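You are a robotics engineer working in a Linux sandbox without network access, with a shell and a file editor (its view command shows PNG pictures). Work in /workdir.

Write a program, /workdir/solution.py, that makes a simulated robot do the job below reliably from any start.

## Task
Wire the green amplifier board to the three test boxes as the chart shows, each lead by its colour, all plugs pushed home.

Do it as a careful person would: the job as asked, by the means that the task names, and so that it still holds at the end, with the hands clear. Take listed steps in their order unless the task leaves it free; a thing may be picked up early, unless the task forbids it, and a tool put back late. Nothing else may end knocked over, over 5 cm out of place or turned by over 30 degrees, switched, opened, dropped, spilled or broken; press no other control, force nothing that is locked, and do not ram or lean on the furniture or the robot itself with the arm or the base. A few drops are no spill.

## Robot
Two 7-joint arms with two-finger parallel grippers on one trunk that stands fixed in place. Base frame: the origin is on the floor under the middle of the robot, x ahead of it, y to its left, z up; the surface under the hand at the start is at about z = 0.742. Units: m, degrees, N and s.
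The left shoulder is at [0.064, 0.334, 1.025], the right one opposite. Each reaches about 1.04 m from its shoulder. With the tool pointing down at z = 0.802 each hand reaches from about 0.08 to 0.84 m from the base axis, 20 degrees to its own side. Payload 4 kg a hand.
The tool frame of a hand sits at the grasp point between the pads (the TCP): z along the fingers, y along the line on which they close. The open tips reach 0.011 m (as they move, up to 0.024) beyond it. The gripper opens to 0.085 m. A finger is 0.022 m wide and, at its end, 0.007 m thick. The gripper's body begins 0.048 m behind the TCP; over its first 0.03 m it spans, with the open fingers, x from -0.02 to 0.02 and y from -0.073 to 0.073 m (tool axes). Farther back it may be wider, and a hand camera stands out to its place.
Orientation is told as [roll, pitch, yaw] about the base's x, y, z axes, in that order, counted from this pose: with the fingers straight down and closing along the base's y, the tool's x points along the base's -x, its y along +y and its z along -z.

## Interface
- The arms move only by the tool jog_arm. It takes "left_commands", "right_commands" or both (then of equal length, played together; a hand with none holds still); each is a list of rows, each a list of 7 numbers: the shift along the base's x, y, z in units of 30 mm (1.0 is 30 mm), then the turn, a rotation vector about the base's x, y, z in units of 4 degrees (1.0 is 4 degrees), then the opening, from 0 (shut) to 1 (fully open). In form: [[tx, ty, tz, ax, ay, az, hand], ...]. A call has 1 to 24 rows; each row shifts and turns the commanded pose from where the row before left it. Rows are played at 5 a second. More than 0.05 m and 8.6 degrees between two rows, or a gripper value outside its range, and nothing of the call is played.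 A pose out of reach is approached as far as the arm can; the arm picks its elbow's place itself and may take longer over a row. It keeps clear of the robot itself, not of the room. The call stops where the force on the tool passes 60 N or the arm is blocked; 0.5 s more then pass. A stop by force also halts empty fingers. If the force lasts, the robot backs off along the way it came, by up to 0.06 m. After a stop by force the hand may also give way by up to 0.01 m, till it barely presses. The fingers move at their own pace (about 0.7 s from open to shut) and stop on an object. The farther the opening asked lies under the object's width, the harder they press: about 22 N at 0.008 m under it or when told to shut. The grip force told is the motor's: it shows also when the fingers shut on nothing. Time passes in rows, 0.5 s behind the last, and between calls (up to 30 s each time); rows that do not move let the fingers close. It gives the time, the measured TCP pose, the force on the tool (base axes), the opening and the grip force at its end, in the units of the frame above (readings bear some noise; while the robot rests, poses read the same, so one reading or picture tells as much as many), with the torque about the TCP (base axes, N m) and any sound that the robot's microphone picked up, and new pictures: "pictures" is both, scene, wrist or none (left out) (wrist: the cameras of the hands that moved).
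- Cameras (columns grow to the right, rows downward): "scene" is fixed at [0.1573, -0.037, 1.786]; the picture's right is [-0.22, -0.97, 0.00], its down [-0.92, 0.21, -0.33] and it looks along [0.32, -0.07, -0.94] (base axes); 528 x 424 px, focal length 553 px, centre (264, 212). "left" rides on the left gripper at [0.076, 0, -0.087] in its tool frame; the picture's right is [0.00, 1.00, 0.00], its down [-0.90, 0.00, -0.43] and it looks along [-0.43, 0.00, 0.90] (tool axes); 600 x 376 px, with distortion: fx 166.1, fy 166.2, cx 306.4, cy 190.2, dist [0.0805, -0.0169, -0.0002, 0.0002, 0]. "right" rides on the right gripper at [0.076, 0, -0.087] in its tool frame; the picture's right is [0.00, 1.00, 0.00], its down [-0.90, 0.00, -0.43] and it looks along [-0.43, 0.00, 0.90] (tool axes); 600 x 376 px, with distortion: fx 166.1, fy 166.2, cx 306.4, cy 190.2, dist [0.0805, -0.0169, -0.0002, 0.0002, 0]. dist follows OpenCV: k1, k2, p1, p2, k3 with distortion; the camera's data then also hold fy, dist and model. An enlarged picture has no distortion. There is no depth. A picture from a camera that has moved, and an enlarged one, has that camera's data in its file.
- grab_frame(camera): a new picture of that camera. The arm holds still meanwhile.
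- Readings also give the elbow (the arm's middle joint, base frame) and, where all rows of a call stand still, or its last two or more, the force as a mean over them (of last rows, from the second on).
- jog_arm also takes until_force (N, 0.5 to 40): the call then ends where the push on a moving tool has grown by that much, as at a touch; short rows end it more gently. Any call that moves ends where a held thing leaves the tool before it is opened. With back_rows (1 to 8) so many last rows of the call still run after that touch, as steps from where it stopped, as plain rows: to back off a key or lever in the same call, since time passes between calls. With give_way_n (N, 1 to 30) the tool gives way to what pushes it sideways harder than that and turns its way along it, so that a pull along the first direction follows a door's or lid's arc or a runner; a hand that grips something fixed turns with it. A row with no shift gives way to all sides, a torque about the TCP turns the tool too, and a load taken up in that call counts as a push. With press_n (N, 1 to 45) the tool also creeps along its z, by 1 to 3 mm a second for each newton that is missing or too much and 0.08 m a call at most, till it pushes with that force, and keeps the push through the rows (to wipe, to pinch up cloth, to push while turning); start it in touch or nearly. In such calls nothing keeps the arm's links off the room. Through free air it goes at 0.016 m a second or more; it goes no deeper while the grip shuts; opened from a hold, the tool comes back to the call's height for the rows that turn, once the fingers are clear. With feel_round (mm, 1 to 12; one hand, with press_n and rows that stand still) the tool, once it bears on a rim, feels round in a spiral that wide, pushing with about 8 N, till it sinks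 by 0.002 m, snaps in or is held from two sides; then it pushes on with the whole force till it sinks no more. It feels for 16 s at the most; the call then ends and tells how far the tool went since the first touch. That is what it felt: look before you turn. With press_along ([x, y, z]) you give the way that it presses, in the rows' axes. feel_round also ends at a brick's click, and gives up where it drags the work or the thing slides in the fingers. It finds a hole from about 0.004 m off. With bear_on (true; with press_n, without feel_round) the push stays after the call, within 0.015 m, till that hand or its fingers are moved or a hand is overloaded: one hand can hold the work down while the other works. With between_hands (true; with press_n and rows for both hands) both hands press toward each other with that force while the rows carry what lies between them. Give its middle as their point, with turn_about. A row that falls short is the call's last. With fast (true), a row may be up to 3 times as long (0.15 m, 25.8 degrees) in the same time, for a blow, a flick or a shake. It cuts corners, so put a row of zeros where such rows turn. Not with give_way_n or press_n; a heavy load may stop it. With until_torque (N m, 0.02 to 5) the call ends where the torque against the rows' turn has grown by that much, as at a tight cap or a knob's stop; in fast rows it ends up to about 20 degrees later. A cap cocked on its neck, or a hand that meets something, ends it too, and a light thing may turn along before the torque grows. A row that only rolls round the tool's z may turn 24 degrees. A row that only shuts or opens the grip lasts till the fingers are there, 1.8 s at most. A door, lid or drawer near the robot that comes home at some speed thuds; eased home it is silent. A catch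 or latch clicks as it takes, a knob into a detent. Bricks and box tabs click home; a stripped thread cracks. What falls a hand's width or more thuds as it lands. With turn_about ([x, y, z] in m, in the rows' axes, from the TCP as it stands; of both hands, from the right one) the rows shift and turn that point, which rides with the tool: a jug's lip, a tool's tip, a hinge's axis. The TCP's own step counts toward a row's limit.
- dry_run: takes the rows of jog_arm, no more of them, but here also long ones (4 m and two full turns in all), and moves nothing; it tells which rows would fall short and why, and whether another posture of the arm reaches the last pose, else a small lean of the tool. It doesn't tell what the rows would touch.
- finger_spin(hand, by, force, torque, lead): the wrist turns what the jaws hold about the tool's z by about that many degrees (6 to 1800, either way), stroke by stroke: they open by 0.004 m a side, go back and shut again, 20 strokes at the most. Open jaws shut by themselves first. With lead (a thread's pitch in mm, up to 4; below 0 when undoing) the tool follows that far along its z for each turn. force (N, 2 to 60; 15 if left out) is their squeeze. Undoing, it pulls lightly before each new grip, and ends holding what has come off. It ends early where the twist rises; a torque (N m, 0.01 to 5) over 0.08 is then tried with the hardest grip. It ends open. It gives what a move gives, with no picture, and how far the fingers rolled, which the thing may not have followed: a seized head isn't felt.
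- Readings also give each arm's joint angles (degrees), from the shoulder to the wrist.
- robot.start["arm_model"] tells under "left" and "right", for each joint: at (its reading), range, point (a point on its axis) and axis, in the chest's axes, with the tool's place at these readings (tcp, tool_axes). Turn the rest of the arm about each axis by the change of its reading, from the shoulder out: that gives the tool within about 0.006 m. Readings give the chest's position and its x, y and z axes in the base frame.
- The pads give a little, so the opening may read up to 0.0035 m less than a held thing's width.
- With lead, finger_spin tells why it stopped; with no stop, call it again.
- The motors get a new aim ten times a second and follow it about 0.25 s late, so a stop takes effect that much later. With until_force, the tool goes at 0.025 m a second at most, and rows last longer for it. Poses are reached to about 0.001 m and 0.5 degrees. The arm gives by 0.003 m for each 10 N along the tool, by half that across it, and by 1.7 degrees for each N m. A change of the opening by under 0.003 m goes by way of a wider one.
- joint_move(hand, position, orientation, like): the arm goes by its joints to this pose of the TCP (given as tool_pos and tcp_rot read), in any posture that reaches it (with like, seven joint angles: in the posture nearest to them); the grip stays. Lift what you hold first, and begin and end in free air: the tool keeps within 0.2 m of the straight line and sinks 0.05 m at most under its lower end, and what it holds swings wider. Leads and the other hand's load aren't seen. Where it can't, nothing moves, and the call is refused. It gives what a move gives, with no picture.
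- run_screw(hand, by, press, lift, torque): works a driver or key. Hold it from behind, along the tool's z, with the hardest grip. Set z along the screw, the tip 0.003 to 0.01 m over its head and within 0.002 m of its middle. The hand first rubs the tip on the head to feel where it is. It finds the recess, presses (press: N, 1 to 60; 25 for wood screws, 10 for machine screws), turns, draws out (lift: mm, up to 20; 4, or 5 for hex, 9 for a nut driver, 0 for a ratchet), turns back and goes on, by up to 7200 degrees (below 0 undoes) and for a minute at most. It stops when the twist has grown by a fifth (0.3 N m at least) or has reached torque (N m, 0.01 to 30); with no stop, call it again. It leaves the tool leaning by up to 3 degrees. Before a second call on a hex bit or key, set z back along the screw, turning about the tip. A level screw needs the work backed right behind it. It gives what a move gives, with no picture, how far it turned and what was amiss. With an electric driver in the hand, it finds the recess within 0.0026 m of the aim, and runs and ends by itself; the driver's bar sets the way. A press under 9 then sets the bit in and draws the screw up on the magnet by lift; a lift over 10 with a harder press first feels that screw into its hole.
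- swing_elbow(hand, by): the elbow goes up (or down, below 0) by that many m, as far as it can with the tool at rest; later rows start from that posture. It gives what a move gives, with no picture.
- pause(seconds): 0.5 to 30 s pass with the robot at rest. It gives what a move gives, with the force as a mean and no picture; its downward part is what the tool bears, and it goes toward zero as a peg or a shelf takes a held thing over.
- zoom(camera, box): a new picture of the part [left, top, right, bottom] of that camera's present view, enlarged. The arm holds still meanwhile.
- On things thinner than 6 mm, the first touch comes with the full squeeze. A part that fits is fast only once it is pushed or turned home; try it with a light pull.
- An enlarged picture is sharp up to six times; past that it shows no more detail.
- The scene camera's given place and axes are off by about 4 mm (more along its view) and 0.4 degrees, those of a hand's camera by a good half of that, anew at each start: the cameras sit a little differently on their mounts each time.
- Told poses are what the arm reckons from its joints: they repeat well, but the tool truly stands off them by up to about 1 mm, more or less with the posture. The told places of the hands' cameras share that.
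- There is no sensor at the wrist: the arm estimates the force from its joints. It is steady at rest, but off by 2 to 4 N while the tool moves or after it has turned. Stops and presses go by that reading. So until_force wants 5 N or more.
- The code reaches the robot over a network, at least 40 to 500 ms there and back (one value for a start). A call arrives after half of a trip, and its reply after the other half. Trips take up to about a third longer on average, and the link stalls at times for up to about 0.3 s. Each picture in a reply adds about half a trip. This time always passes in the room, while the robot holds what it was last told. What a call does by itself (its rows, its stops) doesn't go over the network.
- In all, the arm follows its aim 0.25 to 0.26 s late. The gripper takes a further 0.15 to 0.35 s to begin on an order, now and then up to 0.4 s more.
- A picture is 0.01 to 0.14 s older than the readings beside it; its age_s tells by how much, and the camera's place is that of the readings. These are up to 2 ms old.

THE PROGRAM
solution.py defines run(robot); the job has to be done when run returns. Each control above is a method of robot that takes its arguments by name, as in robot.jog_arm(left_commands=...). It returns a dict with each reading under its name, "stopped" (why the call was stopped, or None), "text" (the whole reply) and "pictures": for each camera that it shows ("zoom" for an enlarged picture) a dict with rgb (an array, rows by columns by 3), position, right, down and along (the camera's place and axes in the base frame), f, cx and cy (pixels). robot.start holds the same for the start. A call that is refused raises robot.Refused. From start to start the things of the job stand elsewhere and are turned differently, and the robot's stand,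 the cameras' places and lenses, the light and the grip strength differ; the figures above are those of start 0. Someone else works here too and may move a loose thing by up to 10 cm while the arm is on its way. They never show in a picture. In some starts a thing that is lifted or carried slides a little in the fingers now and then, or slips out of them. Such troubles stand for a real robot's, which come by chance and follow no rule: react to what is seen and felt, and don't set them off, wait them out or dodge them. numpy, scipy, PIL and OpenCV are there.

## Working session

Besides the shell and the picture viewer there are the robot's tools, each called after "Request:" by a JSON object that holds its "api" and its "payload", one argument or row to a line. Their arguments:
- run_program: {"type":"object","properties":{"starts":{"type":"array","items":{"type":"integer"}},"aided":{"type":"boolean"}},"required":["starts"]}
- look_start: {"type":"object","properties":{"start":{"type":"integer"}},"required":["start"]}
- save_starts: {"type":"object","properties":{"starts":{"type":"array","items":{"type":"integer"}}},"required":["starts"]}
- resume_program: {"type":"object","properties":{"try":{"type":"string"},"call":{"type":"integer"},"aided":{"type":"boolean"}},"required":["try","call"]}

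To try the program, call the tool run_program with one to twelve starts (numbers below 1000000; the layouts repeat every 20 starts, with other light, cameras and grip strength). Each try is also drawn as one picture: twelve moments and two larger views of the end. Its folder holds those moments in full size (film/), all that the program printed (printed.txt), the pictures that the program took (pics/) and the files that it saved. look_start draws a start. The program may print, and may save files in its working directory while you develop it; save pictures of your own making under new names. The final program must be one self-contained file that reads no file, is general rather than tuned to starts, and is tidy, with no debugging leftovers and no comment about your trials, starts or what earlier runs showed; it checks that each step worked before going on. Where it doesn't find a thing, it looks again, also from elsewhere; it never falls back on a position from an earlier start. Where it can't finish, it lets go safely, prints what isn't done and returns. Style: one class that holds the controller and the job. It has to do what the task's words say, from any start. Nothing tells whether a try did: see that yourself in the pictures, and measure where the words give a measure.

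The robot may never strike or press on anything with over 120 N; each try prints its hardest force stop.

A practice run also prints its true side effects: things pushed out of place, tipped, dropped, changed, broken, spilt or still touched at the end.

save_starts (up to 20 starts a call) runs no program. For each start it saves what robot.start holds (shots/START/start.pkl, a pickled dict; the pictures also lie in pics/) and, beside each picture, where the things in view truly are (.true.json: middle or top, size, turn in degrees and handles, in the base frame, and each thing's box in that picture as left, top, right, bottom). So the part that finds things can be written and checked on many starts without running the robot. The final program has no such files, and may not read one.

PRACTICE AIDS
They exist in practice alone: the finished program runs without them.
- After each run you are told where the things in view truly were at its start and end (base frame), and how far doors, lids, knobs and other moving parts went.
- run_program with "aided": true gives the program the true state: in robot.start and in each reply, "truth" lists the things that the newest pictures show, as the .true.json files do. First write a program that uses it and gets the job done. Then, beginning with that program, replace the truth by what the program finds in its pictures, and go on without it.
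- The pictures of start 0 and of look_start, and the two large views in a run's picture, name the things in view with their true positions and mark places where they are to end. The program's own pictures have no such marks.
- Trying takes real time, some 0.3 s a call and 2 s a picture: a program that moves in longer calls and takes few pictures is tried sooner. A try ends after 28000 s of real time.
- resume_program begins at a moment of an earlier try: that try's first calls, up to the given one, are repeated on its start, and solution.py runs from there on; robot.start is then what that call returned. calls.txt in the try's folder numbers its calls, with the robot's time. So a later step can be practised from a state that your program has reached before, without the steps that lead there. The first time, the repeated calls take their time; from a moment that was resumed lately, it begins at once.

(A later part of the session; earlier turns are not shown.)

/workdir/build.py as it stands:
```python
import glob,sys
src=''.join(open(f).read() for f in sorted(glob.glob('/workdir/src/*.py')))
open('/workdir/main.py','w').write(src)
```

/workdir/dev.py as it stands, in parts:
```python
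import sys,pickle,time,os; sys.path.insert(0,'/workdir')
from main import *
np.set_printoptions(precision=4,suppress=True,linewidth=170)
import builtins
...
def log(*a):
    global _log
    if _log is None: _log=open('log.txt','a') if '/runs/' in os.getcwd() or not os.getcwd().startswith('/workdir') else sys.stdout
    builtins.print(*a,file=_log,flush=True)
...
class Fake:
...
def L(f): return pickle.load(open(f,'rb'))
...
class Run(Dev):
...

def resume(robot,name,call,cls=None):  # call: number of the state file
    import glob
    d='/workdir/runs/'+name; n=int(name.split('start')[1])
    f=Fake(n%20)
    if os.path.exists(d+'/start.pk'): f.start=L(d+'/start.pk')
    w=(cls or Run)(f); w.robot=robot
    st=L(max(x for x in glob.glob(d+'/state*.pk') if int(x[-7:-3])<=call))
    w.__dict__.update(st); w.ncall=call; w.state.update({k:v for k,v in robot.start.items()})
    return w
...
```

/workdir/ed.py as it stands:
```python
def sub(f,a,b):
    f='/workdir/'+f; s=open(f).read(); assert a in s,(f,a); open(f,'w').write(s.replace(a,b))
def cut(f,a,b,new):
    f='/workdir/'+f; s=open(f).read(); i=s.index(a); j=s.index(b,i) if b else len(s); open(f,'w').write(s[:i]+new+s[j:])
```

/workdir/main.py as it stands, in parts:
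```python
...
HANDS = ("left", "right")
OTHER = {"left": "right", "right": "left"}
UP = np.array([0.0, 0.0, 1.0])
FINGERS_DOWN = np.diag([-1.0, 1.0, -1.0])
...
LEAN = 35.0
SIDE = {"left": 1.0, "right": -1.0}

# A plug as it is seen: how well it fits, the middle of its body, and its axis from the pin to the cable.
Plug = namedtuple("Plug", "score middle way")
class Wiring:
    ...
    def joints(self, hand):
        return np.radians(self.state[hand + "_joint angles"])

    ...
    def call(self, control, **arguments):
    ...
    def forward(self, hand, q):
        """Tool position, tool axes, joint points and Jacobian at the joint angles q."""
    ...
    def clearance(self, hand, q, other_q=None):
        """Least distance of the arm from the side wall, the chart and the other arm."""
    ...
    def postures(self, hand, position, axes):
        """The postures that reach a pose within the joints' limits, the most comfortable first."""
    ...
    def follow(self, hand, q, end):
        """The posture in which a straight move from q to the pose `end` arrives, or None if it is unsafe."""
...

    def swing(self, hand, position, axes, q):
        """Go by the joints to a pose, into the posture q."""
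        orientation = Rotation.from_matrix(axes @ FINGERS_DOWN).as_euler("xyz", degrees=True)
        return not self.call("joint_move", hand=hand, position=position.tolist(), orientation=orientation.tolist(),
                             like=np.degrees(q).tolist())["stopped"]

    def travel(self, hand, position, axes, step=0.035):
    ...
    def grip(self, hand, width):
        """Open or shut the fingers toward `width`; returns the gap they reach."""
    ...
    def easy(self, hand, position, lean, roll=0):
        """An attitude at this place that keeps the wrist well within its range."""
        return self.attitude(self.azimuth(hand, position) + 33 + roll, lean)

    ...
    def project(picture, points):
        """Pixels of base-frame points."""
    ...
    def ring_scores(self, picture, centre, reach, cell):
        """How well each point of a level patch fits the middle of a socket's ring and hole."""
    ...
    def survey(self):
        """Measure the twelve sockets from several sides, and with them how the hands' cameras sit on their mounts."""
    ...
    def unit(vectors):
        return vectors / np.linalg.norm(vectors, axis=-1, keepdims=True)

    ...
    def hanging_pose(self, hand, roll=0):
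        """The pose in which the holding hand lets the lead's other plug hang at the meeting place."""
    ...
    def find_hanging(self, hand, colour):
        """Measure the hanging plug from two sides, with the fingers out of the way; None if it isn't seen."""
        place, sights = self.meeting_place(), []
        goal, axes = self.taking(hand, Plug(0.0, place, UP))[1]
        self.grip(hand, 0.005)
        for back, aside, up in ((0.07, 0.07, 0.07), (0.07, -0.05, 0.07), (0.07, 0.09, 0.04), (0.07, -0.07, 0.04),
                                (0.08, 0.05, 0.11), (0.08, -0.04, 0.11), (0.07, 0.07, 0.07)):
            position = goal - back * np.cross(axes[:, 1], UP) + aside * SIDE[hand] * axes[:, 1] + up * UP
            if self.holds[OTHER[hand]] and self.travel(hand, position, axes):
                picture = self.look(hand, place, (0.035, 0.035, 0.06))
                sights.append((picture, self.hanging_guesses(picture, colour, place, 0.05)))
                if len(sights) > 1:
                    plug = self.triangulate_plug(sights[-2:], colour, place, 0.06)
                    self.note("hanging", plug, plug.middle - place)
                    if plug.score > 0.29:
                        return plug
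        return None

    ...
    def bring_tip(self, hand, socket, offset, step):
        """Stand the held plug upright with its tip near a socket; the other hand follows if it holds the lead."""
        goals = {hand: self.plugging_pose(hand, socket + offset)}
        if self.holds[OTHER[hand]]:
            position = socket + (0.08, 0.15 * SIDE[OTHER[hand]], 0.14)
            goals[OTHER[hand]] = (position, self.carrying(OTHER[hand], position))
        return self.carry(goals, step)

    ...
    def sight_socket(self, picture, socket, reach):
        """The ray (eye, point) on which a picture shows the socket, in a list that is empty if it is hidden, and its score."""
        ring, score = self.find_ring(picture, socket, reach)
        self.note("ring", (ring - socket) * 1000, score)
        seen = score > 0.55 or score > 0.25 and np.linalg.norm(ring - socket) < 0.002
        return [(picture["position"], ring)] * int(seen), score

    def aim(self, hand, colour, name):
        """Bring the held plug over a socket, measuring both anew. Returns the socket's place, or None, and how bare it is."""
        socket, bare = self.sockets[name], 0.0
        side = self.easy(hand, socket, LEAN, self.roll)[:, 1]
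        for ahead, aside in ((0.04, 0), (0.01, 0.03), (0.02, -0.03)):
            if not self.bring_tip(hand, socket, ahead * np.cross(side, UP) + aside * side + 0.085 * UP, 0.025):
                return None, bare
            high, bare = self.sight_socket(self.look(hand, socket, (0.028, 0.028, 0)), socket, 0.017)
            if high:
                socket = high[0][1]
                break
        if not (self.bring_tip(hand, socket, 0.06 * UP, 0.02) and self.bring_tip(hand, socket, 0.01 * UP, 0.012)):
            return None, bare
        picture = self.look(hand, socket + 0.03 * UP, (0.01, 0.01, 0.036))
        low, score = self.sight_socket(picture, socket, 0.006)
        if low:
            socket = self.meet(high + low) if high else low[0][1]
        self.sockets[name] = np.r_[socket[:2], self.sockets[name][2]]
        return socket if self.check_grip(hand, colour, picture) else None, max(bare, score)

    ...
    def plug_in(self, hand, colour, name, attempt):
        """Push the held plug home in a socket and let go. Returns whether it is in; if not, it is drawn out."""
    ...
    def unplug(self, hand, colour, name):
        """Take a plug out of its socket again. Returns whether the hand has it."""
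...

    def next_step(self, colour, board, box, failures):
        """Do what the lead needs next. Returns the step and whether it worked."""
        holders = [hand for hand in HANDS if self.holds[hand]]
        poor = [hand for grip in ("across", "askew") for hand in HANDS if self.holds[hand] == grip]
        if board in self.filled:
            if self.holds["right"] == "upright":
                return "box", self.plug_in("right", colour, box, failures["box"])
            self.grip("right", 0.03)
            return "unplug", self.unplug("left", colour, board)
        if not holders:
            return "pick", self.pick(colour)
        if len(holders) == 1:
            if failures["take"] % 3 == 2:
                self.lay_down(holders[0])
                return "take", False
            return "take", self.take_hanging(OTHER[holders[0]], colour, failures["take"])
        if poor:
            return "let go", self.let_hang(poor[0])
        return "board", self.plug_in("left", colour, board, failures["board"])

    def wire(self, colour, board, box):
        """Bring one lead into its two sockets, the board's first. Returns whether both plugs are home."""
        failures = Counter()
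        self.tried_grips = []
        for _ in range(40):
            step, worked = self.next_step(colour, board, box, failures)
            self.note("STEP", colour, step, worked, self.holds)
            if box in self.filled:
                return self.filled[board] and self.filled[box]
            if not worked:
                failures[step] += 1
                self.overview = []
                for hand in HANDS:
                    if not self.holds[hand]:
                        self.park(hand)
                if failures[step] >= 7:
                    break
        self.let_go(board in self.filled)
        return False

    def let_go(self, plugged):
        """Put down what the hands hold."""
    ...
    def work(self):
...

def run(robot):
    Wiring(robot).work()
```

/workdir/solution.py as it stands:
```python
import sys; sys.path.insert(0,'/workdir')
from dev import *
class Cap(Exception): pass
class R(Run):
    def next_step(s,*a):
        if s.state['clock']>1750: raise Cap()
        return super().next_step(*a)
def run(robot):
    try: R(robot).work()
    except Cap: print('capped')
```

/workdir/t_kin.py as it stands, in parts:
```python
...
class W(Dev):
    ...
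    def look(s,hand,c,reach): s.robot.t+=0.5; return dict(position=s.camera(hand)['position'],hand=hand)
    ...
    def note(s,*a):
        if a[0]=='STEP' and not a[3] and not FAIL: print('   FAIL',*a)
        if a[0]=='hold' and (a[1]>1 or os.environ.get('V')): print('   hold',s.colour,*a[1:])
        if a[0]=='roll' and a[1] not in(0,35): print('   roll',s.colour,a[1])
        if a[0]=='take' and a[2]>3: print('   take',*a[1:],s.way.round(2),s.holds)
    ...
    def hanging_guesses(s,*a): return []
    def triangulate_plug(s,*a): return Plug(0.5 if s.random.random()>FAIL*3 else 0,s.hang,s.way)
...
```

```bash
cd /workdir && grep -n -A32 "def hold_down" old/80_plug_holddown.py; grep -n -A25 "def unplug" old/80_plug_holddown.py; ls runs/022_start34/*stands* runs/022_start34/*aim* | tr '\n' ' '
```

```text
113:    def hold_down(self, hand, name):
114-        """Press on the box behind a socket, so that it stays put while a plug is drawn out. Returns whether the hand does."""
115-        spot = (self.sockets[name] + self.sockets["box", name[1] ^ 1]) / 2 + 0.052 * self.station[1][:, 0]
116-        self.grip(hand, 0.005)
117-
118-        def effort(axes):
119-            return min((self.discomfort(hand, q) for q in self.postures(hand, spot - 0.024 * axes[:, 2], axes)[:3]
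120-                        if self.clearance(hand, q) > -0.005), default=np.inf)
121-
122-        axes = min((self.attitude(heading, lean) * side for heading in (-50, -70, -90) for lean in (25, 35)
123-                    for side in ((1, 1, 1), (-1, -1, 1))), key=effort)
124-        self.note("hold", effort(axes), axes[:, 2], axes[:, 0])
125-        if effort(axes) == np.inf or not (self.travel(hand, spot - 0.17 * axes[:, 2], axes)
126-                                          and self.jog({hand: (spot - 0.036 * axes[:, 2], axes)}, 0.01, until_force=12)):
127-            return False
128-        self.shift(hand, -0.016 * UP, step=0.004, until_force=8)
129-        self.steps(hand, np.zeros((6, 3)), press_n=22, press_along=[0, 0, -1], bear_on=True)
130-        return self.force(hand)[2] > 12
131-
132-    def plug_in(self, hand, colour, name, attempt):
133-        """Push the held plug home in a socket and let go. Returns whether it is in; if not, it is drawn out."""
134-        # Turned to the left, the hand throws the slack cable away from a box's socket; but it needs room on the right.
135-        roomy = name[0] == "box" and all(row != "box" or index < name[1] for row, index in self.filled)
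136-        self.roll = ((35, 15, 45) if roomy else (0, -10, 10))[attempt % 3]
137-        self.snapped = False
138-        socket, bare = self.aim(hand, colour, name)
139-        if socket is not None and (bare < 0.7 or attempt > 0):
140-            self.brush_cables_off(hand, socket)
141-        if socket is not None and self.holds[hand] and self.enter(hand, colour, socket):
142-            proud = self.press_home(hand, colour, socket)
143-            home = self.snapped if proud is None else proud < (0.0013 if self.snapped else 0.0008)
144-            if home or self.snapped and (attempt > 4 or name[0] == "box" and not self.hold_down(OTHER[hand], name)):
145-                self.filled[name] = home
155:    def unplug(self, hand, colour, name):
156-        """Take a plug out of its socket again. Returns whether the hand has it."""
157-        self.park(OTHER[hand])
158-        self.opening[hand] = 0.024 / 0.085
159-        plug = Plug(1.0, self.sockets[name] + BODY / 2 * UP, UP)
160-        axes = self.easy(hand, plug.middle, LEAN)
161-        goal = self.tcp_for(plug, axes)
162-        if not (self.travel(hand, goal - 0.14 * axes[:, 2], axes) and self.jog({hand: (goal - 0.04 * axes[:, 2], axes)}, 0.02)
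163-                and self.jog({hand: (goal, axes)}, 0.005, until_force=8)):
164-            return False
165-        if not 0.0095 < self.grip(hand, 0) < 0.0135:
166-            self.grip(hand, 0.024)
167-            self.shift(hand, -0.05 * axes[:, 2], step=0.015)
168-            return False
169-        self.keep_grip(hand, plug)
170-        self.holds[hand] = "upright"
171-        self.shift(hand, 0.035 * UP, step=0.003)
172-        del self.filled[name]
173-        return True
174-
175-    def note(self, *words):
176-        pass
177-
runs/022_start34/p023_red_aim.pkl runs/022_start34/p023_red_aim.png runs/022_start34/p024_red_aim.pkl runs/022_start34/p024_red_aim.png runs/022_start34/p025_red_stands_proud.pkl runs/022_start34/p025_red_stands_proud.png runs/022_start34/p026_red_aim.pkl runs/022_start34/p026_red_aim.png runs/022_start34/p027_red_aim.pkl runs/022_start34/p027_red_aim.png runs/022_start34/p028_red_stands_proud.pkl runs/022_start34/p028_red_stands_proud.png runs/022_start34/p043_yel_aim.pkl runs/022_start34/p043_yel_aim.png runs/022_start34/p044_yel_aim.pkl runs/022_start34/p044_yel_aim.png runs/022_start34/p045_yel_stands_proud.pkl runs/022_start34/p045_yel_stands_proud.png runs/022_start34/p046_yel_aim.pkl runs/022_start34/p046_yel_aim.png runs/022_start34/p047_yel_aim.pkl runs/022_start34/p047_yel_aim.png runs/022_start34/p048_yel_stands_proud.pkl runs/022_start34/p048_yel_stands_proud.png runs/022_start34/p057_gre_aim.pkl runs/022_start34/p057_gre_aim.png runs/022_start34/p058_gre_aim.pkl runs/022_start34/p058_gre_aim.png runs/022_start34/p059_gre_stands_proud.pkl runs/022_start34/p059_gre_stands_proud.png runs/022_start34/p060_gre_aim.pkl runs/022_start34/p060_gre_aim.png runs/022_start34/p061_gre_aim.pkl runs/022_start34/p061_gre_aim.png runs/022_start34/p062_gre_stands_proud.pkl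 runs/022_start34/p062_gre_stands_proud.png runs/022_start34/p071_blu_aim.pkl runs/022_start34/p071_blu_aim.png runs/022_start34/p072_blu_aim.pkl runs/022_start34/p072_blu_aim.png runs/022_start34/p073_blu_stands_proud.pkl runs/022_start34/p073_blu_stands_proud.png runs/022_start34/p074_blu_aim.pkl runs/022_start34/p074_blu_aim.png runs/022_start34/p075_blu_aim.pkl runs/022_start34/p075_blu_aim.png runs/022_start34/p076_blu_stands_proud.pkl runs/022_start34/p076_blu_stands_proud.png runs/022_start34/p090_whi_aim.pkl runs/022_start34/p090_whi_aim.png runs/022_start34/p091_whi_aim.pkl runs/022_start34/p091_whi_aim.png runs/022_start34/p092_whi_stands_proud.pkl runs/022_start34/p092_whi_stands_proud.png runs/022_start34/p093_whi_aim.pkl runs/022_start34/p093_whi_aim.png runs/022_start34/p094_whi_aim.pkl runs/022_start34/p094_whi_aim.png runs/022_start34/p095_whi_stands_proud.pkl runs/022_start34/p095_whi_stands_proud.png runs/022_start34/p109_bla_aim.pkl runs/022_start34/p109_bla_aim.png runs/022_start34/p110_bla_aim.pkl runs/022_start34/p110_bla_aim.png runs/022_start34/p111_bla_stands_proud.pkl runs/022_start34/p111_bla_stands_proud.png runs/022_start34/p112_bla_aim.pkl runs/022_start34/p112_bla_aim.png runs/022_start34/p113_bla_aim.pkl runs/022_start34/p113_bla_aim.png runs/022_start34/p114_bla_stands_proud.pkl runs/022_start34/p114_bla_stands_proud.png 
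```

View /workdir/runs/022_start34/film.png

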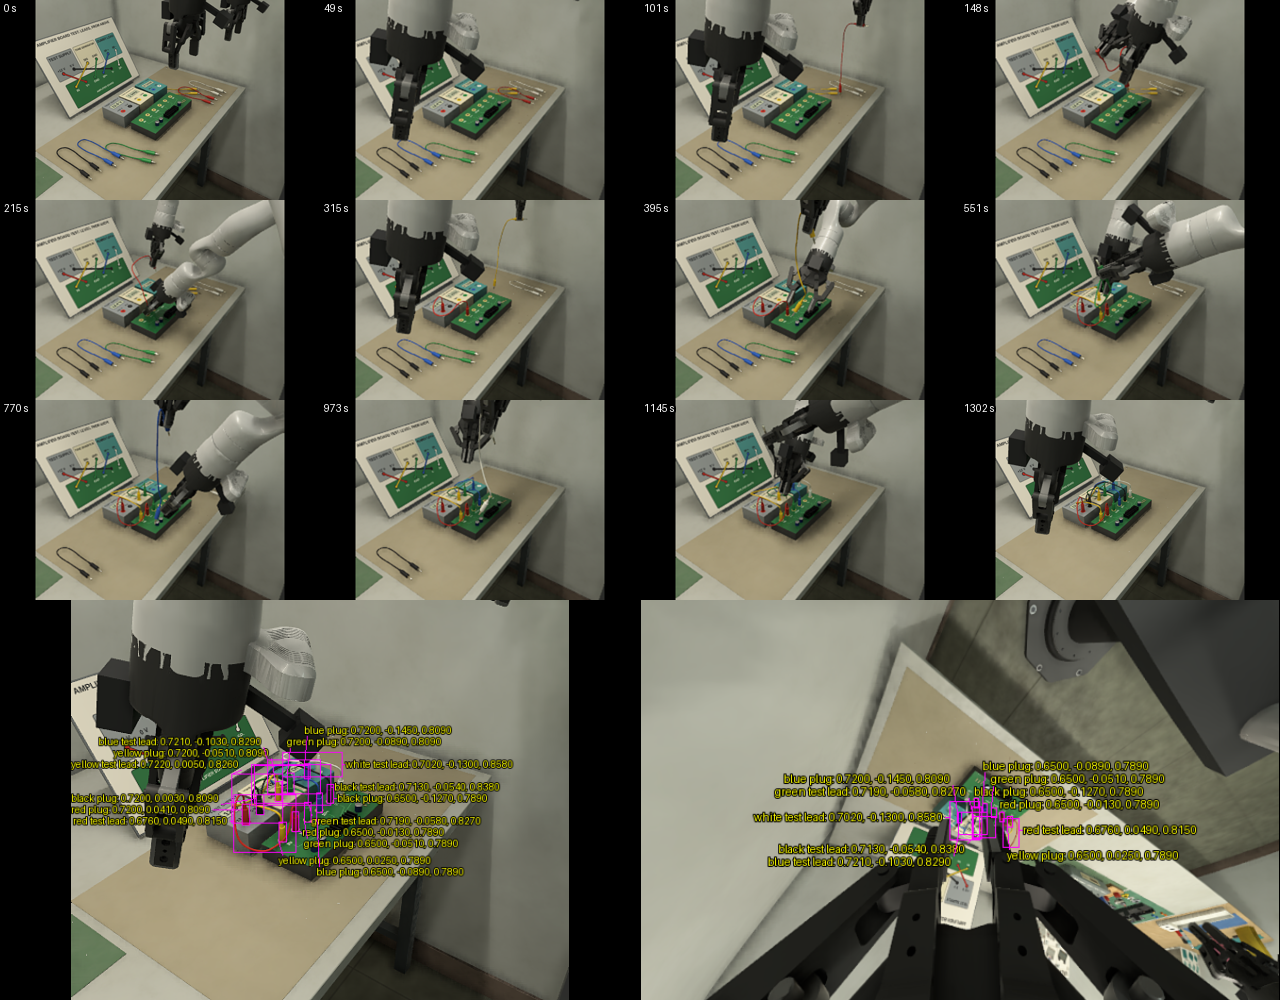

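```bash
cd /workdir && cat t_tw.py; export OMP_NUM_THREADS=1; python3 t_tw.py 022_start25 022_start29 022_start34 022_start37 020_start5 020_start7 020_start2 2>&1 | grep -i "white\|==" | cut -c1-200
```

```text
import re,sys,numpy as np
from scipy.spatial.transform import Rotation as Ro
FD=np.diag([-1.,1,-1])
def head(rot):
    R=Ro.from_euler('xyz',rot,degrees=True).as_matrix()@FD; y=R[:,1]; return np.degrees(np.arctan2(y[1],y[0]))-90
def wrap(a): return (a+180)%360-180
for run in sys.argv[1:]:
    P={}; take=None; fin={}; last=None
    for l in open(f'runs/{run}/log.txt'):
        m=re.match(r'\s+\[(\d+)\] t[\d.]+ \w+ ([lr]) (\[.*?\]) (\[.*?\]) F',l)
        if m: P[m[2]]=(np.array(eval(m[3])),eval(m[4]))
        if l.startswith('>> take_hanging'): lower=l.split()[2][1]; grab=True
        if l.startswith('>> plug_in'): grab=False; who=l.split()[2][1]; col=l.split()[3]
        if ' grip ' in l and l.startswith('NOTE') and grab: take=(dict(P),lower)
        if l.startswith('NOTE') and ' pressed 21' in l:
            fin[who]=P[who]
            if who=='r':
                T,lo=take; d=T['l'][0]-T['r'][0]; g0=np.degrees(np.arctan2(d[1],d[0])); e=fin['l'][0]-fin['r'][0]; g1=np.degrees(np.arctan2(e[1],e[0]))
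                g=wrap(g1-142)+wrap(142-g0); a=wrap(head(fin['r'][1])-head(T['r'][1])); b=wrap(head(fin['l'][1])-head(T['l'][1]))
                print(run,f'{col:7s} lower {lo} off {np.hypot(*d[:2])*1000:3.0f} g0 {g0%360:4.0f} g1 {g1%360:4.0f} R {wrap(head(T["r"][1])):4.0f}->{wrap(head(fin["r"][1])):4.0f} L {wrap(head(T["l"][1])):4.0f}->{wrap(head(fin["l"][1])):4.0f} twist {a+b-2*g:5.0f}')
022_start25 white   lower r off  37 g0  156 g1  168 R  107->  84 L    8-> -12 twist   -67
022_start25 white   lower r off  54 g0  145 g1  163 R  109->  93 L  -17-> -13 twist   -47
022_start29 white   lower r off  53 g0  148 g1  157 R  105->  76 L    9-> -12 twist   -69
022_start34 white   lower r off  32 g0  157 g1  164 R  106->  81 L    7->  -7 twist   -52
022_start37 white   lower r off  39 g0  153 g1  161 R  106->  82 L    8-> -10 twist   -57
020_start5 white   lower r off  44 g0  159 g1  163 R  106->  49 L    8-> -13 twist   -84
020_start7 white   lower r off  38 g0  154 g1  154 R   99->  38 L   -2-> -18 twist   -79
020_start2 white   lower r off  48 g0  157 g1  160 R  106->  52 L    8-> -19 twist   -87
```

```bash
cd /workdir && export OMP_NUM_THREADS=1; cat > t_jm.py <<'E'
from dev import *
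w=Wiring(Fake(9)); st=L('runs/023_start29/state0222.pk'); w.__dict__.update(st)
q0=np.radians([72,20,98,74,-31,85,-153]); w.state['right_joint angles']=np.degrees(q0); w.state['left_joint angles']=[-1,4,-1,95,10,70,138]
print(w.forward('right',q0)[0], w.in_hand['right'], w.wall_y)
for roll in (0,-25,25):
    p,a=w.hanging_pose('right',roll)
    print('roll',roll,p,w.follow('right',q0,(p,a)))
    for q in w.postures('right',p,a)[:3]:
        P=np.array([w.forward('right',x)[0] for x in np.linspace(q0,q,20)]); d=w.unit(P[-1]-P[0]); off=(P-P[0])-np.outer((P-P[0])@d,d)
        print(np.degrees(q).round(),'dev',np.linalg.norm(off,axis=1).max().round(3),'minz',(P[:,2].min()-min(P[0,2],P[-1,2])).round(3),'clear',min(w.clearance('right',x) for x in np.linspace(q0,q,20)).round(3), 'miny',P[:,1].min().round(3))
E
python3 t_jm.py
```

```text
[ 0.5324 -0.2765  1.2309] (array([ 0.005 , -0.    ,  0.0205]), array([-1.    ,  0.0051,  0.    ])) -0.46900000000000003
roll 0 [0.5195 0.1287 1.2479] None
[ 23.  28.   2.  62. -59.  74.  80.] dev 0.082 minz -0.056 clear 0.079 miny -0.277
[ 17.  28.  -8.  61. -54.  72.  78.] dev 0.093 minz -0.068 clear 0.079 miny -0.277
[ 28.  28.  11.  62. -64.  77.  81.] dev 0.072 minz -0.047 clear 0.079 miny -0.277
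roll -25 [0.5216 0.1285 1.2479] None
[ 29.  14.  -1.  81. -50.  43.  63.] dev 0.084 minz -0.046 clear 0.079 miny -0.277
[ 36.  14.   8.  81. -54.  45.  65.] dev 0.077 minz -0.038 clear 0.08 miny -0.277
[ 22.  15. -10.  81. -46.  41.  60.] dev 0.093 minz -0.055 clear 0.079 miny -0.277
roll 25 [0.5176 0.1281 1.2479] None
[ 17.  54. -31.  15. -35. 103.  71.] dev 0.123 minz -0.108 clear 0.079 miny -0.277
[ 18.  53. -22.  15. -44. 104.  72.] dev 0.113 minz -0.097 clear 0.079 miny -0.277
[ 16.  55. -41.  15. -27. 103.  70.] dev 0.133 minz -0.118 clear 0.079 miny -0.277
```

```bash
cd /workdir && cp -r src old/src023 && cat ed.py && cat > e1.py <<'E'
from ed import *
sub('20_motion','''    def swing(self, hand, position, axes, q):
        """Go by the joints to a pose, into the posture q."""
        orientation = Rotation.from_matrix(axes @ FINGERS_DOWN).as_euler("xyz", degrees=True)
        return not self.call("joint_move", hand=hand, position=position.tolist(), orientation=orientation.tolist(),
                             like=np.degrees(q).tolist())["stopped"]
''','''    def swing(self, hand, position, axes, q, may_halve=True):
        """Go by the joints to a pose, into the posture q; in two halves if the robot refuses the whole way."""
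        orientation = Rotation.from_matrix(axes @ FINGERS_DOWN).as_euler("xyz", degrees=True)
        stopped = self.call("joint_move", hand=hand, position=position.tolist(), orientation=orientation.tolist(),
                            like=np.degrees(q).tolist())["stopped"]
        if stopped and stopped.startswith("refused") and may_halve:
            half = (self.joints(hand) + q) / 2
            return self.swing(hand, *self.forward(hand, half)[:2], half, False) and self.swing(hand, position, axes, q, False)
        return not stopped
''')
sub('70_take','''                picture = self.look(hand, place, (0.035, 0.035, 0.06))
                sights.append((picture, self.hanging_guesses(picture, colour, place, 0.05)))
                if len(sights) > 1:
                    plug = self.triangulate_plug(sights[-2:], colour, place, 0.06)
''','''                wider = 0.04 * (len(sights) > 2)
                picture = self.look(hand, place, np.array([0.035, 0.035, 0.06]) + wider)
                sights.append((picture, self.hanging_guesses(picture, colour, place, 0.05 + wider)))
                if len(sights) > 1:
                    plug = self.triangulate_plug(sights[-2:], colour, place, 0.06 + wider)
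''')
cut('80_plug','    def aim(self','        if not (self.bring_tip(hand, socket, 0.06','''    def find_pushed(self, hand, name):
        """Look for the empty sockets of a board or box that may have been pushed; move its sockets if all of those are seen."""
        row = [other for other in self.sockets if other[0] == name[0] and (name[0] == "board" or other[1] // 2 == name[1] // 2)]
        empty = np.array([self.sockets[other] for other in row if other not in self.filled])
        centre, cell = empty.mean(axis=0), 0.0006
        reach = np.abs(empty - centre).max(axis=0)[:2] + 0.045
        score, points = self.ring_scores(self.look(hand, centre, (*reach, 0)), centre, reach, cell)
        score = cv2.dilate(score, np.ones((7, 7))) + 0.2 * cv2.blur(score, (7, 7))
        distance = np.linalg.norm(points - centre, axis=2)
        fits = []
        for angle in np.radians(np.arange(-20, 21)):
            turn = Rotation.from_euler("z", angle)
            worst = np.min([cv2.warpAffine(score, np.c_[np.eye(2), -offset[1::-1] / cell], score.shape[::-1])
                            for offset in turn.apply(empty - centre)], axis=0) - 2 * distance - 0.2 * abs(angle)
            fits.append((worst.max(), points[np.unravel_index(worst.argmax(), worst.shape)], turn))
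        fit, middle, turn = max(fits, key=lambda fit: fit[0])
        self.note("pushed", float(fit), middle - centre, turn.as_rotvec(degrees=True))
        if fit > 0.5:
            self.sockets.update({other: middle + turn.apply(self.sockets[other] - centre) for other in row})

    def aim(self, hand, colour, name):
        """Bring the held plug over a socket, measuring both anew. Returns the socket's place, or None, and how bare it is."""
        side, bare = self.easy(hand, self.sockets[name], LEAN, self.roll)[:, 1], 0.0
        for ahead, aside in ((0.04, 0), (0.01, 0.03), (0.02, -0.03), (0.04, 0)):
            socket = self.sockets[name]
            if not self.bring_tip(hand, socket, ahead * np.cross(side, UP) + aside * side + 0.085 * UP, 0.025):
                return None, bare
            high, bare = self.sight_socket(self.look(hand, socket, (0.028, 0.028, 0)), socket, 0.008)
            if high:
                socket = high[0][1]
                break
            self.find_pushed(hand, name)
''')
sub('80_plug','''            position = socket + (0.08, 0.15 * SIDE[OTHER[hand]], 0.14)
''','''            position = socket + ((0.08, -0.15, 0.14) if hand == "left" else (-0.07, 0.14, 0.15))
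''')
cut('90_job','    def next_step(','        if not holders:','''    def next_step(self, colour, first, second, failures):
        """Do what the lead needs next. Returns the step and whether it worked."""
        holders = [hand for hand in HANDS if self.holds[hand]]
        poor = [hand for grip in ("across", "askew") for hand in HANDS if self.holds[hand] == grip]
        if first in self.filled:
            hand = PLUGGING_HAND[second[0]]
            if self.holds[hand] == "upright":
                return "second", self.plug_in(hand, colour, second, failures["second"])
            self.grip(hand, 0.03)
            return "unplug", first[0] == "board" and self.unplug(OTHER[hand], colour, first)
''')
sub('90_job','''        return "board", self.plug_in("left", colour, board, failures["board"])
''','''        return "first", self.plug_in(PLUGGING_HAND[first[0]], colour, first, failures["first"])
''')
sub('90_job','''        """Bring one lead into its two sockets, the board's first. Returns whether both plugs are home."""
''','''        """Bring one lead into its two sockets. Returns whether both plugs are home."""
        # The board comes first, as a plug can be drawn from it again. But between sockets that lie straight behind
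        # each other the slack cable would then droop onto the box's socket; down to the board's it doesn't reach.
        first, second = (box, board) if board[1] == box[1] else (board, box)
''')
sub('90_job','self.next_step(colour, board, box, failures)','self.next_step(colour, first, second, failures)')
sub('90_job','''            if box in self.filled:
''','''            if second in self.filled:
''')
sub('90_job','self.let_go(board in self.filled)','self.let_go(first in self.filled)')
sub('10_head','''SIDE = {"left": 1.0, "right": -1.0}
''','''SIDE = {"left": 1.0, "right": -1.0}
PLUGGING_HAND = {"board": "left", "box": "right"}
''')
E
PYTHONPATH=. python3 e1.py && python3 build.py && export OMP_NUM_THREADS=1 && (python3 t_kin.py 0 2 5 7 14 > /tmp/k1.txt 2>&1 & python3 t_kin.py 1 3 8 12 17 > /tmp/k2.txt 2>&1; wait; cat /tmp/k1.txt /tmp/k2.txt | cut -c1-170)
```

```text
def sub(f,a,b):
    f='/workdir/'+f; s=open(f).read(); assert a in s,(f,a); open(f,'w').write(s.replace(a,b))
def cut(f,a,b,new):
    f='/workdir/'+f; s=open(f).read(); i=s.index(a); j=s.index(b,i) if b else len(s); open(f,'w').write(s[:i]+new+s[j:])Traceback (most recent call last):
  File "/workdir/e1.py", line 2, in <module>
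    sub('20_motion','''    def swing(self, hand, position, axes, q):
    ~~~^^^^^^^^^^^^^^^^^^^^^^^^^^^^^^^^^^^^^^^^^^^^^^^^^^^^^^^^^^^^^
            """Go by the joints to a pose, into the posture q."""
            ^^^^^^^^^^^^^^^^^^^^^^^^^^^^^^^^^^^^^^^^^^^^^^^^^^^^^
    ...<11 lines>...
            return not stopped
            ^^^^^^^^^^^^^^^^^^
    ''')
    ^^^^
  File "/workdir/ed.py", line 2, in sub
    f='/workdir/'+f; s=open(f).read(); assert a in s,(f,a); open(f,'w').write(s.replace(a,b))
                       ~~~~^^^
FileNotFoundError: [Errno 2] No such file or directory: '/workdir/20_motion'
```

```bash
cd /workdir && ls src && cat > ed.py <<'E'
def path(f): return '/workdir/'+(f if f.endswith('.py') else 'src/'+f+'.py')
def sub(f,a,b):
    f=path(f); s=open(f).read(); assert a in s,(f,a); open(f,'w').write(s.replace(a,b))
def cut(f,a,b,new):
    f=path(f); s=open(f).read(); i=s.index(a); j=s.index(b,i) if b else len(s); open(f,'w').write(s[:i]+new+s[j:])
E
PYTHONPATH=. python3 e1.py && python3 build.py && export OMP_NUM_THREADS=1 && (python3 t_kin.py 0 2 5 7 14 > /tmp/k1.txt 2>&1 & python3 t_kin.py 1 3 8 12 17 > /tmp/k2.txt 2>&1; wait; cat /tmp/k1.txt /tmp/k2.txt | cut -c1-170)
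```

```text
10_head.py
20_motion.py
25_places.py
30_camera.py
40_survey.py
45_chart.py
50_plugs.py
60_pick.py
70_take.py
80_plug.py
90_job.py
All six leads are plugged in.
== 0 [ 0.45 -0.17] t 806 joint moves 810 last black {'left': None, 'right': None} cpu 11
   take (-20, 60.0) 4.313067913994293 [0.48 0.19 0.86] {'left': None, 'right': 'upright'}
All six leads are plugged in.
== 2 [ 0.45 -0.07] t 816 joint moves 1408 last black {'left': None, 'right': None} cpu 11
   roll white 7
All six leads are plugged in.
== 5 [ 0.55 -0.07] t 818 joint moves 1911 last black {'left': None, 'right': None} cpu 9
    <genexpr>/take_hanging slack right 0.099 white [14, 30, -1, 34, -24, 111, -51]
travel failed  left [ 0.6145 -0.1757  0.957 ] survey
travel failed  left [ 0.6013 -0.1227  0.957 ] survey
All six leads are plugged in.
== 7 [ 0.55 -0.17] t 818 joint moves 1109 last black {'left': None, 'right': None} cpu 10
travel failed  left [ 0.713  -0.0721  0.957 ] survey
travel failed  left [ 0.6901 -0.0225  0.957 ] survey
travel failed  left [ 0.6441 -0.0629  0.937 ] survey
travel failed  left [ 0.6919 -0.0675  0.977 ] survey
travel failed  right [ 0.6998 -0.0472  0.957 ] survey
   roll white 21
All six leads are plugged in.
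== 14 [ 0.648 -0.072] t 774 joint moves 1009 last black {'left': None, 'right': None} cpu 10
travel failed  left [ 0.6649 -0.1229  0.957 ] survey
travel failed  left [ 0.6466 -0.0714  0.957 ] survey
   roll white 14
   take (0, 60.0) 3.213053996404973 [0.44 0.39 0.81] {'left': None, 'right': 'upright'}
All six leads are plugged in.
== 1 [ 0.6  -0.12] t 835 joint moves 913 last black {'left': None, 'right': None} cpu 11
travel failed  left [ 0.6647 -0.1744  0.957 ] survey
travel failed  left [ 0.6491 -0.122   0.957 ] survey
travel failed  left [ 0.5978 -0.1554  0.937 ] survey
travel failed  left [ 0.6445 -0.1668  0.977 ] survey
All six leads are plugged in.
== 3 [ 0.6  -0.17] t 797 joint moves 1309 last black {'left': None, 'right': None} cpu 11
All six leads are plugged in.
== 8 [ 0.45 -0.17] t 793 joint moves 709 last black {'left': None, 'right': None} cpu 10
travel failed  left [ 0.6104 -0.1758  0.957 ] survey
travel failed  left [ 0.5975 -0.1228  0.957 ] survey
   roll white 14
All six leads are plugged in.
== 12 [ 0.546 -0.17 ] t 792 joint moves 1008 last black {'left': None, 'right': None} cpu 11
travel failed  left [ 0.661  -0.0733  0.957 ] survey
   roll white 7
All six leads are plugged in.
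== 17 [ 0.596 -0.072] t 808 joint moves 1311 last black {'left': None, 'right': None} cpu 10
```

```bash
cd /workdir && export OMP_NUM_THREADS=1; cat > t_push.py <<'E'
from dev import *
import glob
rng=np.random.default_rng(0)
for run in ('022_start25','022_start34'):
    w=Run(Fake(int(run[-2:])%20)); st=L(f'runs/{run}/state0040.pk'); w.__dict__.update(st); true=dict(w.sockets)
    for f in sorted(glob.glob(f'runs/{run}/p*survey.pkl'))[::3]:
        p=L(f); w.look=lambda *a:p
        for name,filled in ((('board',2),[('board',0),('board',1)]),(('box',3),[('box',2)]),(('box',4),[]),(('board',4),[('board',i) for i in (0,1,2,3,5)])):
            w.filled={k:True for k in filled}
            d=np.r_[rng.uniform(-0.02,0.02,2),0]; R=Rotation.from_euler('z',rng.uniform(-6,6),degrees=True); c=true[name]
            w.sockets={k:c+R.apply(v-c)+d for k,v in true.items()}
            t=time.time(); w.find_pushed('left',name); print('   ',name,d*1000,'err',(w.sockets[name]-c)*1000,round(time.time()-t,1))
E
python3 t_push.py | cut -c1-150
```

```text
NOTE [40] pushed 1.0524 [-0.0006  0.0096  0.    ] [0. 0. 5.]
    ('board', 2) [ 5.4785 -9.2085  0.    ] err [-0.0641  0.6602  0.    ] 0.1
NOTE [40] pushed 1.0770 [ 0.018 -0.012  0.   ] [0. 0. 0.]
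    ('box', 3) [-19.3389  12.5308   0.    ] err [-1.3389  0.5308  0.    ] 0.0
NOTE [40] pushed 1.0626 [-0.0054 -0.0078  0.    ] [0. 0. 0.]
    ('box', 4) [4.2654 9.1799 0.    ] err [-1.1346  1.3799  0.    ] 0.0
NOTE [40] pushed 1.0603 [-0.018  -0.0114  0.    ] [0. 0. 0.]
    ('board', 4) [17.4029 12.6341  0.    ] err [-0.5971  1.2341  0.    ] 0.0
NOTE [40] pushed 1.0414 [-0.0162  0.0174  0.    ] [ 0.  0. -3.]
    ('board', 2) [ 14.2962 -18.6566   0.    ] err [ 1.0661 -1.1969  0.    ] 0.1
NOTE [40] pushed 0.5399 [ 0.0126 -0.0288  0.    ] [0. 0. 0.]
    ('box', 3) [-12.9738  14.5272   0.    ] err [ -0.3738 -14.2728   0.    ] 0.0
NOTE [40] pushed 1.0020 [0.009  0.0018 0.    ] [0. 0. 3.]
    ('box', 4) [-8.0115 -3.0925  0.    ] err [-0.0042 -1.2186  0.    ] 0.0
NOTE [40] pushed 1.0733 [ 0.0156 -0.0078  0.    ] [0. 0. 0.]
    ('board', 4) [-15.0287   6.825    0.    ] err [ 0.5713 -0.975   0.    ] 0.0
NOTE [40] pushed 0.9613 [-0.0114  0.006   0.    ] [ 0.  0. -4.]
    ('board', 2) [ 4.6154 -4.6529  0.    ] err [-2.8332  1.6139  0.    ] 0.1
NOTE [40] pushed 1.0453 [-0.0204 -0.0054  0.    ] [0. 0. 0.]
    ('box', 3) [19.2334  7.4217  0.    ] err [-1.1666  2.0217  0.    ] 0.0
NOTE [40] pushed 0.9739 [-0.0078  0.0066  0.    ] [0. 0. 1.]
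    ('box', 4) [ 7.5379 -4.4431  0.    ] err [-0.5932  2.1799  0.    ] 0.0
NOTE [40] pushed 1.0158 [-0.0096 -0.0366  0.    ] [0. 0. 0.]
    ('board', 4) [8.8595 1.0142 0.    ] err [ -0.7405 -35.5858   0.    ] 0.0
NOTE [40] pushed 1.0175 [-0.0066  0.0234  0.    ] [ 0.  0. -4.]
    ('board', 2) [-0.5666 15.5795  0.    ] err [-3.212 39.194  0.   ] 0.1
NOTE [40] pushed 1.0648 [ 0.0036 -0.0012  0.    ] [0. 0. 0.]
    ('box', 3) [-5.6882  2.8612  0.    ] err [-2.0882  1.6612  0.    ] 0.0
NOTE [40] pushed 0.1445 [0.0396 0.0294 0.    ] [0. 0. 0.]
    ('box', 4) [ 3.772  -6.4836  0.    ] err [ 3.772  -6.4836  0.    ] 0.0
NOTE [40] pushed 1.0429 [-0.0168  0.0126  0.    ] [0. 0. 0.]
    ('board', 4) [ 15.611  -10.9137   0.    ] err [-1.189   1.6863  0.    ] 0.0
NOTE [40] pushed 1.0398 [ 0.0132 -0.0162  0.    ] [ 0.  0. -3.]
    ('board', 2) [-16.6394  13.3058   0.    ] err [-0.4495 -2.8     0.    ] 0.1
NOTE [40] pushed 1.0944 [0.009  0.0192 0.    ] [0. 0. 0.]
    ('box', 3) [-10.4252  15.0594   0.    ] err [-1.4252 34.2594  0.    ] 0.0
NOTE [40] pushed 1.0737 [0.0054 0.0114 0.    ] [0. 0. 0.]
    ('box', 4) [ -6.5553 -13.9888   0.    ] err [-1.1553 -2.5888  0.    ] 0.0
NOTE [40] pushed 1.0863 [-0.012   0.0078  0.    ] [0. 0. 0.]
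    ('board', 4) [ 11.853  -10.7743   0.    ] err [-0.147  -2.9743  0.    ] 0.0
NOTE [40] pushed 1.0697 [0.0078 0.0126 0.    ] [0. 0. 5.]
    ('board', 2) [ -3.8179 -12.0595   0.    ] err [-0.9976  0.7624  0.    ] 0.1
NOTE [40] pushed 1.0014 [-0.0042  0.0084  0.    ] [0. 0. 0.]
    ('box', 3) [ 3.2133 -8.0522  0.    ] err [-0.9867  0.3478  0.    ] 0.0
NOTE [40] pushed 1.0398 [ 0.0114 -0.0168  0.    ] [0. 0. 1.]
    ('box', 4) [-12.0194  17.6845   0.    ] err [-0.9491  0.916   0.    ] 0.0
NOTE [40] pushed 1.0854 [ 0.015  -0.0042  0.    ] [0. 0. 0.]
    ('board', 4) [-15.7802   5.1643   0.    ] err [-0.7802  0.9643  0.    ] 0.0
```

```bash
cd /workdir && export OMP_NUM_THREADS=1; cat > t_push2.py <<'E'
from dev import *
import glob
F=[];E=[]
for run in ('022_start25','022_start34','022_start29','022_start37','020_start5','020_start7'):
    w=Run(Fake(int(run[-2:].strip('t'))%20))
    for f in sorted(glob.glob(f'runs/{run}/p*aim.pkl')):
        p=L(f); w.__dict__.update(L(f'runs/{run}/state{p["call"]:04d}.pk'))
        for n,s in w.sockets.items():
            u=w.project(p,s)
            if not (40<u[0]<560 and 40<u[1]<336): continue
            sc,pts=w.ring_scores(p,s,(0.012,0.012),0.0006); sc=cv2.dilate(sc,np.ones((7,7)))+0.2*cv2.blur(sc,(7,7))
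            (F if n in w.filled else E).append(sc.max())
print(len(F),np.percentile(F,[10,50,90,99,100]).round(2),len(E),np.percentile(E,[1,10,25,50,90]).round(2))
E
python3 t_push2.py
```

```text
145 [0.2  0.37 0.49 0.55 0.58] 211 [0.17 0.22 0.57 0.96 1.07]
```

```bash
cd /workdir && PYTHONPATH=. python3 - <<'E'
from ed import *
sub('80_plug','        if fit > 0.5:','        if fit > 0.7:')
E
python3 build.py && cat > mkdev.py <<'E'
import sys,re
m=open('main.py').read(); m=m[:m.index('def run(robot):')]
d=open('dev.py').read(); d=d[:d.index('def resume(')].replace("; sys.path.insert(0,'/workdir')","").replace('from main import *\n','')
d=re.sub(r"class Fake:.*?\ndef L\(f\).*?\n","",d,flags=re.S)
extra=open(sys.argv[1]).read() if len(sys.argv)>1 else ''
open('solution.py','w').write(m+d+'''
class Cap(Exception): pass
class R(Run):
    def next_step(s,*a):
        if s.state['clock']>1900: raise Cap()
        return super().next_step(*a)
'''+extra+'''
def run(robot):
    try: R(robot).work()
    except Cap: print('capped')
''')
E
cat > x1.py <<'E'
    def plug_in(s,hand,colour,name,attempt):
        if attempt==0 and (colour,name[0]) in (('green','board'),('blue','box')):
            d=np.r_[s.random.choice([-1,1],2)*s.random.uniform(0.008,0.018,2),0]; log('OFFSET',d)
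            for k in s.sockets:
                if k[0]==name[0] and (k[0]=='board' or k[1]//2==name[1]//2): s.sockets[k]=s.sockets[k]+d
        return super().plug_in(hand,colour,name,attempt)
E
python3 mkdev.py x1.py && python3 -c "import solution" && grep -n "workdir" solution.py
```

```text
1331:    if _log is None: _log=open('log.txt','a') if '/runs/' in os.getcwd() or not os.getcwd().startswith('/workdir') else sys.stdout
```

Request:
{"api": "run_program", "payload": {
  "starts": [45,38,49,40]
}}

```text
start 45: the program ran to its end; ended at 1570 s after 709 calls; force stops 0; side effects: none; picture: runs/024_start45/film.png
truly, at the start (base frame, m): red test lead middle [0.465, -0.31, 0.749]; red plug middle [0.402, -0.236, 0.747], turned -142.0 degrees; red plug middle [0.39, -0.26, 0.747], turned -121.0 degrees; black test lead middle [0.52, 0.202, 0.744]; black plug middle [0.424, 0.216, 0.747], turned 93.0 degrees; black plug middle [0.426, 0.18, 0.747], turned 93.0 degrees; yellow test lead middle [0.492, -0.391, 0.747]; yellow plug middle [0.408, -0.34, 0.748], turned -128.0 degrees; yellow plug middle [0.411, -0.364, 0.749], turned -96.0 degrees; green test lead middle [0.496, 0.025, 0.744]; green plug middle [0.416, 0.078, 0.748], turned 68.0 degrees; green plug middle [0.402, 0.044, 0.748], turned 68.0 degrees; blue test lead middle [0.707, 0.197, 0.744]; blue plug middle [0.61, 0.192, 0.747], turned 104.0 degrees; blue plug middle [0.619, 0.157, 0.747], turned 104.0 degrees; white test lead middle [0.687, -0.431, 0.744]
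truly, at the end (base frame, m): red test lead middle [0.601, 0.006, 0.822]; red plug middle [0.618, 0.051, 0.809], turned -126.0 degrees; red plug middle [0.548, -0.013, 0.789], turned 35.0 degrees; black test lead middle [0.611, -0.044, 0.832]; black plug middle [0.619, 0.013, 0.809], turned 59.0 degrees; black plug middle [0.55, -0.127, 0.789], turned 109.0 degrees; yellow test lead middle [0.569, -0.037, 0.824]; yellow plug middle [0.62, -0.051, 0.809], turned -98.0 degrees; yellow plug middle [0.548, 0.025, 0.789], turned 11.0 degrees; green test lead middle [0.621, -0.077, 0.821]; green plug middle [0.62, -0.089, 0.809], turned 93.0 degrees; green plug middle [0.549, -0.051, 0.789], turned 64.0 degrees; blue test lead middle [0.603, -0.114, 0.806]; blue plug middle [0.62, -0.143, 0.809], turned 88.0 degrees; blue plug middle [0.549, -0.089, 0.789], turned 106.0 degrees; white test lead middle [0.602, -0.139, 0.826]
red True 263.8; yellow True 459.3; green True 987.7; blue True 1177.8; white True 1362.6; black True 1570.4; All six leads are plugged in.

start 38: the program ran to its end; ended at 1740 s after 702 calls; force stops 0; side effects: none; picture: runs/024_start38/film.png
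truly, at the start (base frame, m): red test lead middle [0.58, -0.281, 0.744]; red plug middle [0.505, -0.222, 0.747], turned 63.0 degrees; red plug middle [0.489, -0.254, 0.747], turned 63.0 degrees; black test lead middle [0.616, 0.224, 0.744]; black plug middle [0.52, 0.214, 0.747], turned 106.0 degrees; black plug middle [0.53, 0.18, 0.747], turned 106.0 degrees; yellow test lead middle [0.74, -0.275, 0.744]; yellow plug middle [0.646, -0.298, 0.747], turned 115.0 degrees; yellow plug middle [0.662, -0.331, 0.747], turned 115.0 degrees; green test lead middle [0.594, 0.038, 0.744]; green plug middle [0.509, 0.084, 0.747], turned 72.0 degrees; green plug middle [0.498, 0.049, 0.747], turned 72.0 degrees; blue test lead middle [0.789, 0.16, 0.744]; blue plug middle [0.707, 0.21, 0.747], turned 69.0 degrees; blue plug middle [0.694, 0.177, 0.747], turned 69.0 degrees; white test lead middle [0.678, -0.372, 0.744]
truly, at the end (base frame, m): red test lead middle [0.699, 0.052, 0.81]; red plug middle [0.65, -0.01, 0.789], turned 176.0 degrees; red plug middle [0.728, 0.044, 0.809], turned 153.0 degrees; black test lead middle [0.713, -0.048, 0.838]; black plug middle [0.728, 0.006, 0.809], turned 79.0 degrees; black plug middle [0.646, -0.124, 0.789], turned 98.0 degrees; yellow test lead middle [0.724, 0.009, 0.826]; yellow plug middle [0.652, 0.028, 0.789], turned -174.0 degrees; yellow plug middle [0.72, -0.051, 0.809], turned 159.0 degrees; green test lead middle [0.729, -0.066, 0.824]; green plug middle [0.72, -0.089, 0.809], turned 91.0 degrees; green plug middle [0.649, -0.048, 0.789], turned 99.0 degrees; blue test lead middle [0.719, -0.117, 0.826]; blue plug middle [0.72, -0.143, 0.809], turned 58.0 degrees; blue plug middle [0.647, -0.086, 0.789], turned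 94.0 degrees; white test lead middle [0.672, 0.146, 0.752]
red True 232.4; yellow True 411.8; green True 607.2; blue True 925.8; white False 1518.7; black True 1740.3; Not done: the white lead

start 49: the program ran to its end; ended at 1303 s after 572 calls; force stops 0; side effects: none; picture: runs/024_start49/film.png
truly, at the start (base frame, m): red test lead middle [0.544, -0.23, 0.744]; red plug middle [0.448, -0.217, 0.747], turned 93.0 degrees; red plug middle [0.45, -0.253, 0.747], turned 93.0 degrees; black test lead middle [0.579, 0.337, 0.744]; black plug middle [0.489, 0.303, 0.747], turned 121.0 degrees; black plug middle [0.508, 0.272, 0.747], turned 121.0 degrees; yellow test lead middle [0.68, -0.342, 0.745]; yellow plug middle [0.593, -0.297, 0.747], turned 74.0 degrees; yellow plug middle [0.594, -0.316, 0.748], turned 56.0 degrees; green test lead middle [0.479, 0.094, 0.744]; green plug middle [0.392, 0.135, 0.747], turned 75.0 degrees; green plug middle [0.383, 0.101, 0.747], turned 75.0 degrees; blue test lead middle [0.566, 0.093, 0.745]; blue plug middle [0.484, 0.139, 0.747], turned 65.0 degrees; blue plug middle [0.469, 0.106, 0.747], turned 65.0 degrees; white test lead middle [0.617, -0.382, 0.747]
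truly, at the end (base frame, m): red test lead middle [0.591, 0.054, 0.815]; red plug middle [0.547, -0.01, 0.789], turned 176.0 degrees; red plug middle [0.62, 0.041, 0.809], turned 157.0 degrees; black test lead middle [0.612, -0.054, 0.835]; black plug middle [0.62, 0.003, 0.809], turned 56.0 degrees; black plug middle [0.544, -0.124, 0.789], turned 109.0 degrees; yellow test lead middle [0.611, -0.022, 0.823]; yellow plug middle [0.548, 0.028, 0.789], turned -93.0 degrees; yellow plug middle [0.62, -0.051, 0.809], turned 176.0 degrees; green test lead middle [0.618, -0.055, 0.827]; green plug middle [0.62, -0.088, 0.809], turned 87.0 degrees; green plug middle [0.546, -0.048, 0.789], turned 108.0 degrees; blue test lead middle [0.614, -0.096, 0.851]; blue plug middle [0.545, -0.086, 0.789], turned 25.0 degrees; blue plug middle [0.62, -0.149, 0.809], turned 131.0 degrees; white test lead middle [0.584, -0.147, 0.813]
red True 255.4; yellow True 543.0; green True 740.7; blue True 905.1; white True 1094.4; black True 1302.8; All six leads are plugged in.

start 40: the program ran to its end; ended at 1263 s after 578 calls; force stops 0; side effects: none; picture: runs/024_start40/film.png
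truly, at the start (base frame, m): red test lead middle [0.489, -0.364, 0.744]; red plug middle [0.397, -0.332, 0.747], turned 81.0 degrees; red plug middle [0.392, -0.368, 0.747], turned 81.0 degrees; black test lead middle [0.597, 0.175, 0.744]; black plug middle [0.502, 0.193, 0.747], turned 89.0 degrees; black plug middle [0.502, 0.157, 0.747], turned 89.0 degrees; yellow test lead middle [0.386, -0.329, 0.746]; yellow plug middle [0.29, -0.341, 0.747], turned 113.0 degrees; yellow plug middle [0.304, -0.375, 0.747], turned 113.0 degrees; green test lead middle [0.377, -0.055, 0.773]; green plug middle [0.298, -0.06, 0.747], turned 95.0 degrees; green plug middle [0.301, -0.096, 0.747], turned 95.0 degrees; blue test lead middle [0.42, 0.083, 0.744]; blue plug middle [0.327, 0.06, 0.747], turned 115.0 degrees; blue plug middle [0.342, 0.027, 0.747], turned 115.0 degrees; white test lead middle [0.514, -0.439, 0.744]
truly, at the end (base frame, m): red test lead middle [0.487, -0.045, 0.818]; red plug middle [0.45, -0.113, 0.789], turned 170.0 degrees; red plug middle [0.52, -0.059, 0.809], turned 132.0 degrees; black test lead middle [0.509, -0.148, 0.835]; black plug middle [0.52, -0.097, 0.809], turned 57.0 degrees; black plug middle [0.45, -0.227, 0.789], turned 113.0 degrees; yellow test lead middle [0.511, -0.126, 0.821]; yellow plug middle [0.52, -0.151, 0.809], turned 129.0 degrees; yellow plug middle [0.45, -0.075, 0.789], turned 157.0 degrees; green test lead middle [0.503, -0.19, 0.819]; green plug middle [0.52, -0.189, 0.809], turned 150.0 degrees; green plug middle [0.45, -0.151, 0.789], turned -164.0 degrees; blue test lead middle [0.476, -0.221, 0.825]; blue plug middle [0.45, -0.189, 0.789], turned 102.0 degrees; blue plug middle [0.524, -0.252, 0.809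], turned 62.0 degrees; white test lead middle [0.507, -0.243, 0.825]
red True 245.9; yellow True 502.3; green True 729.3; blue True 892.7; white True 1084.9; black True 1263.0; All six leads are plugged in.
```

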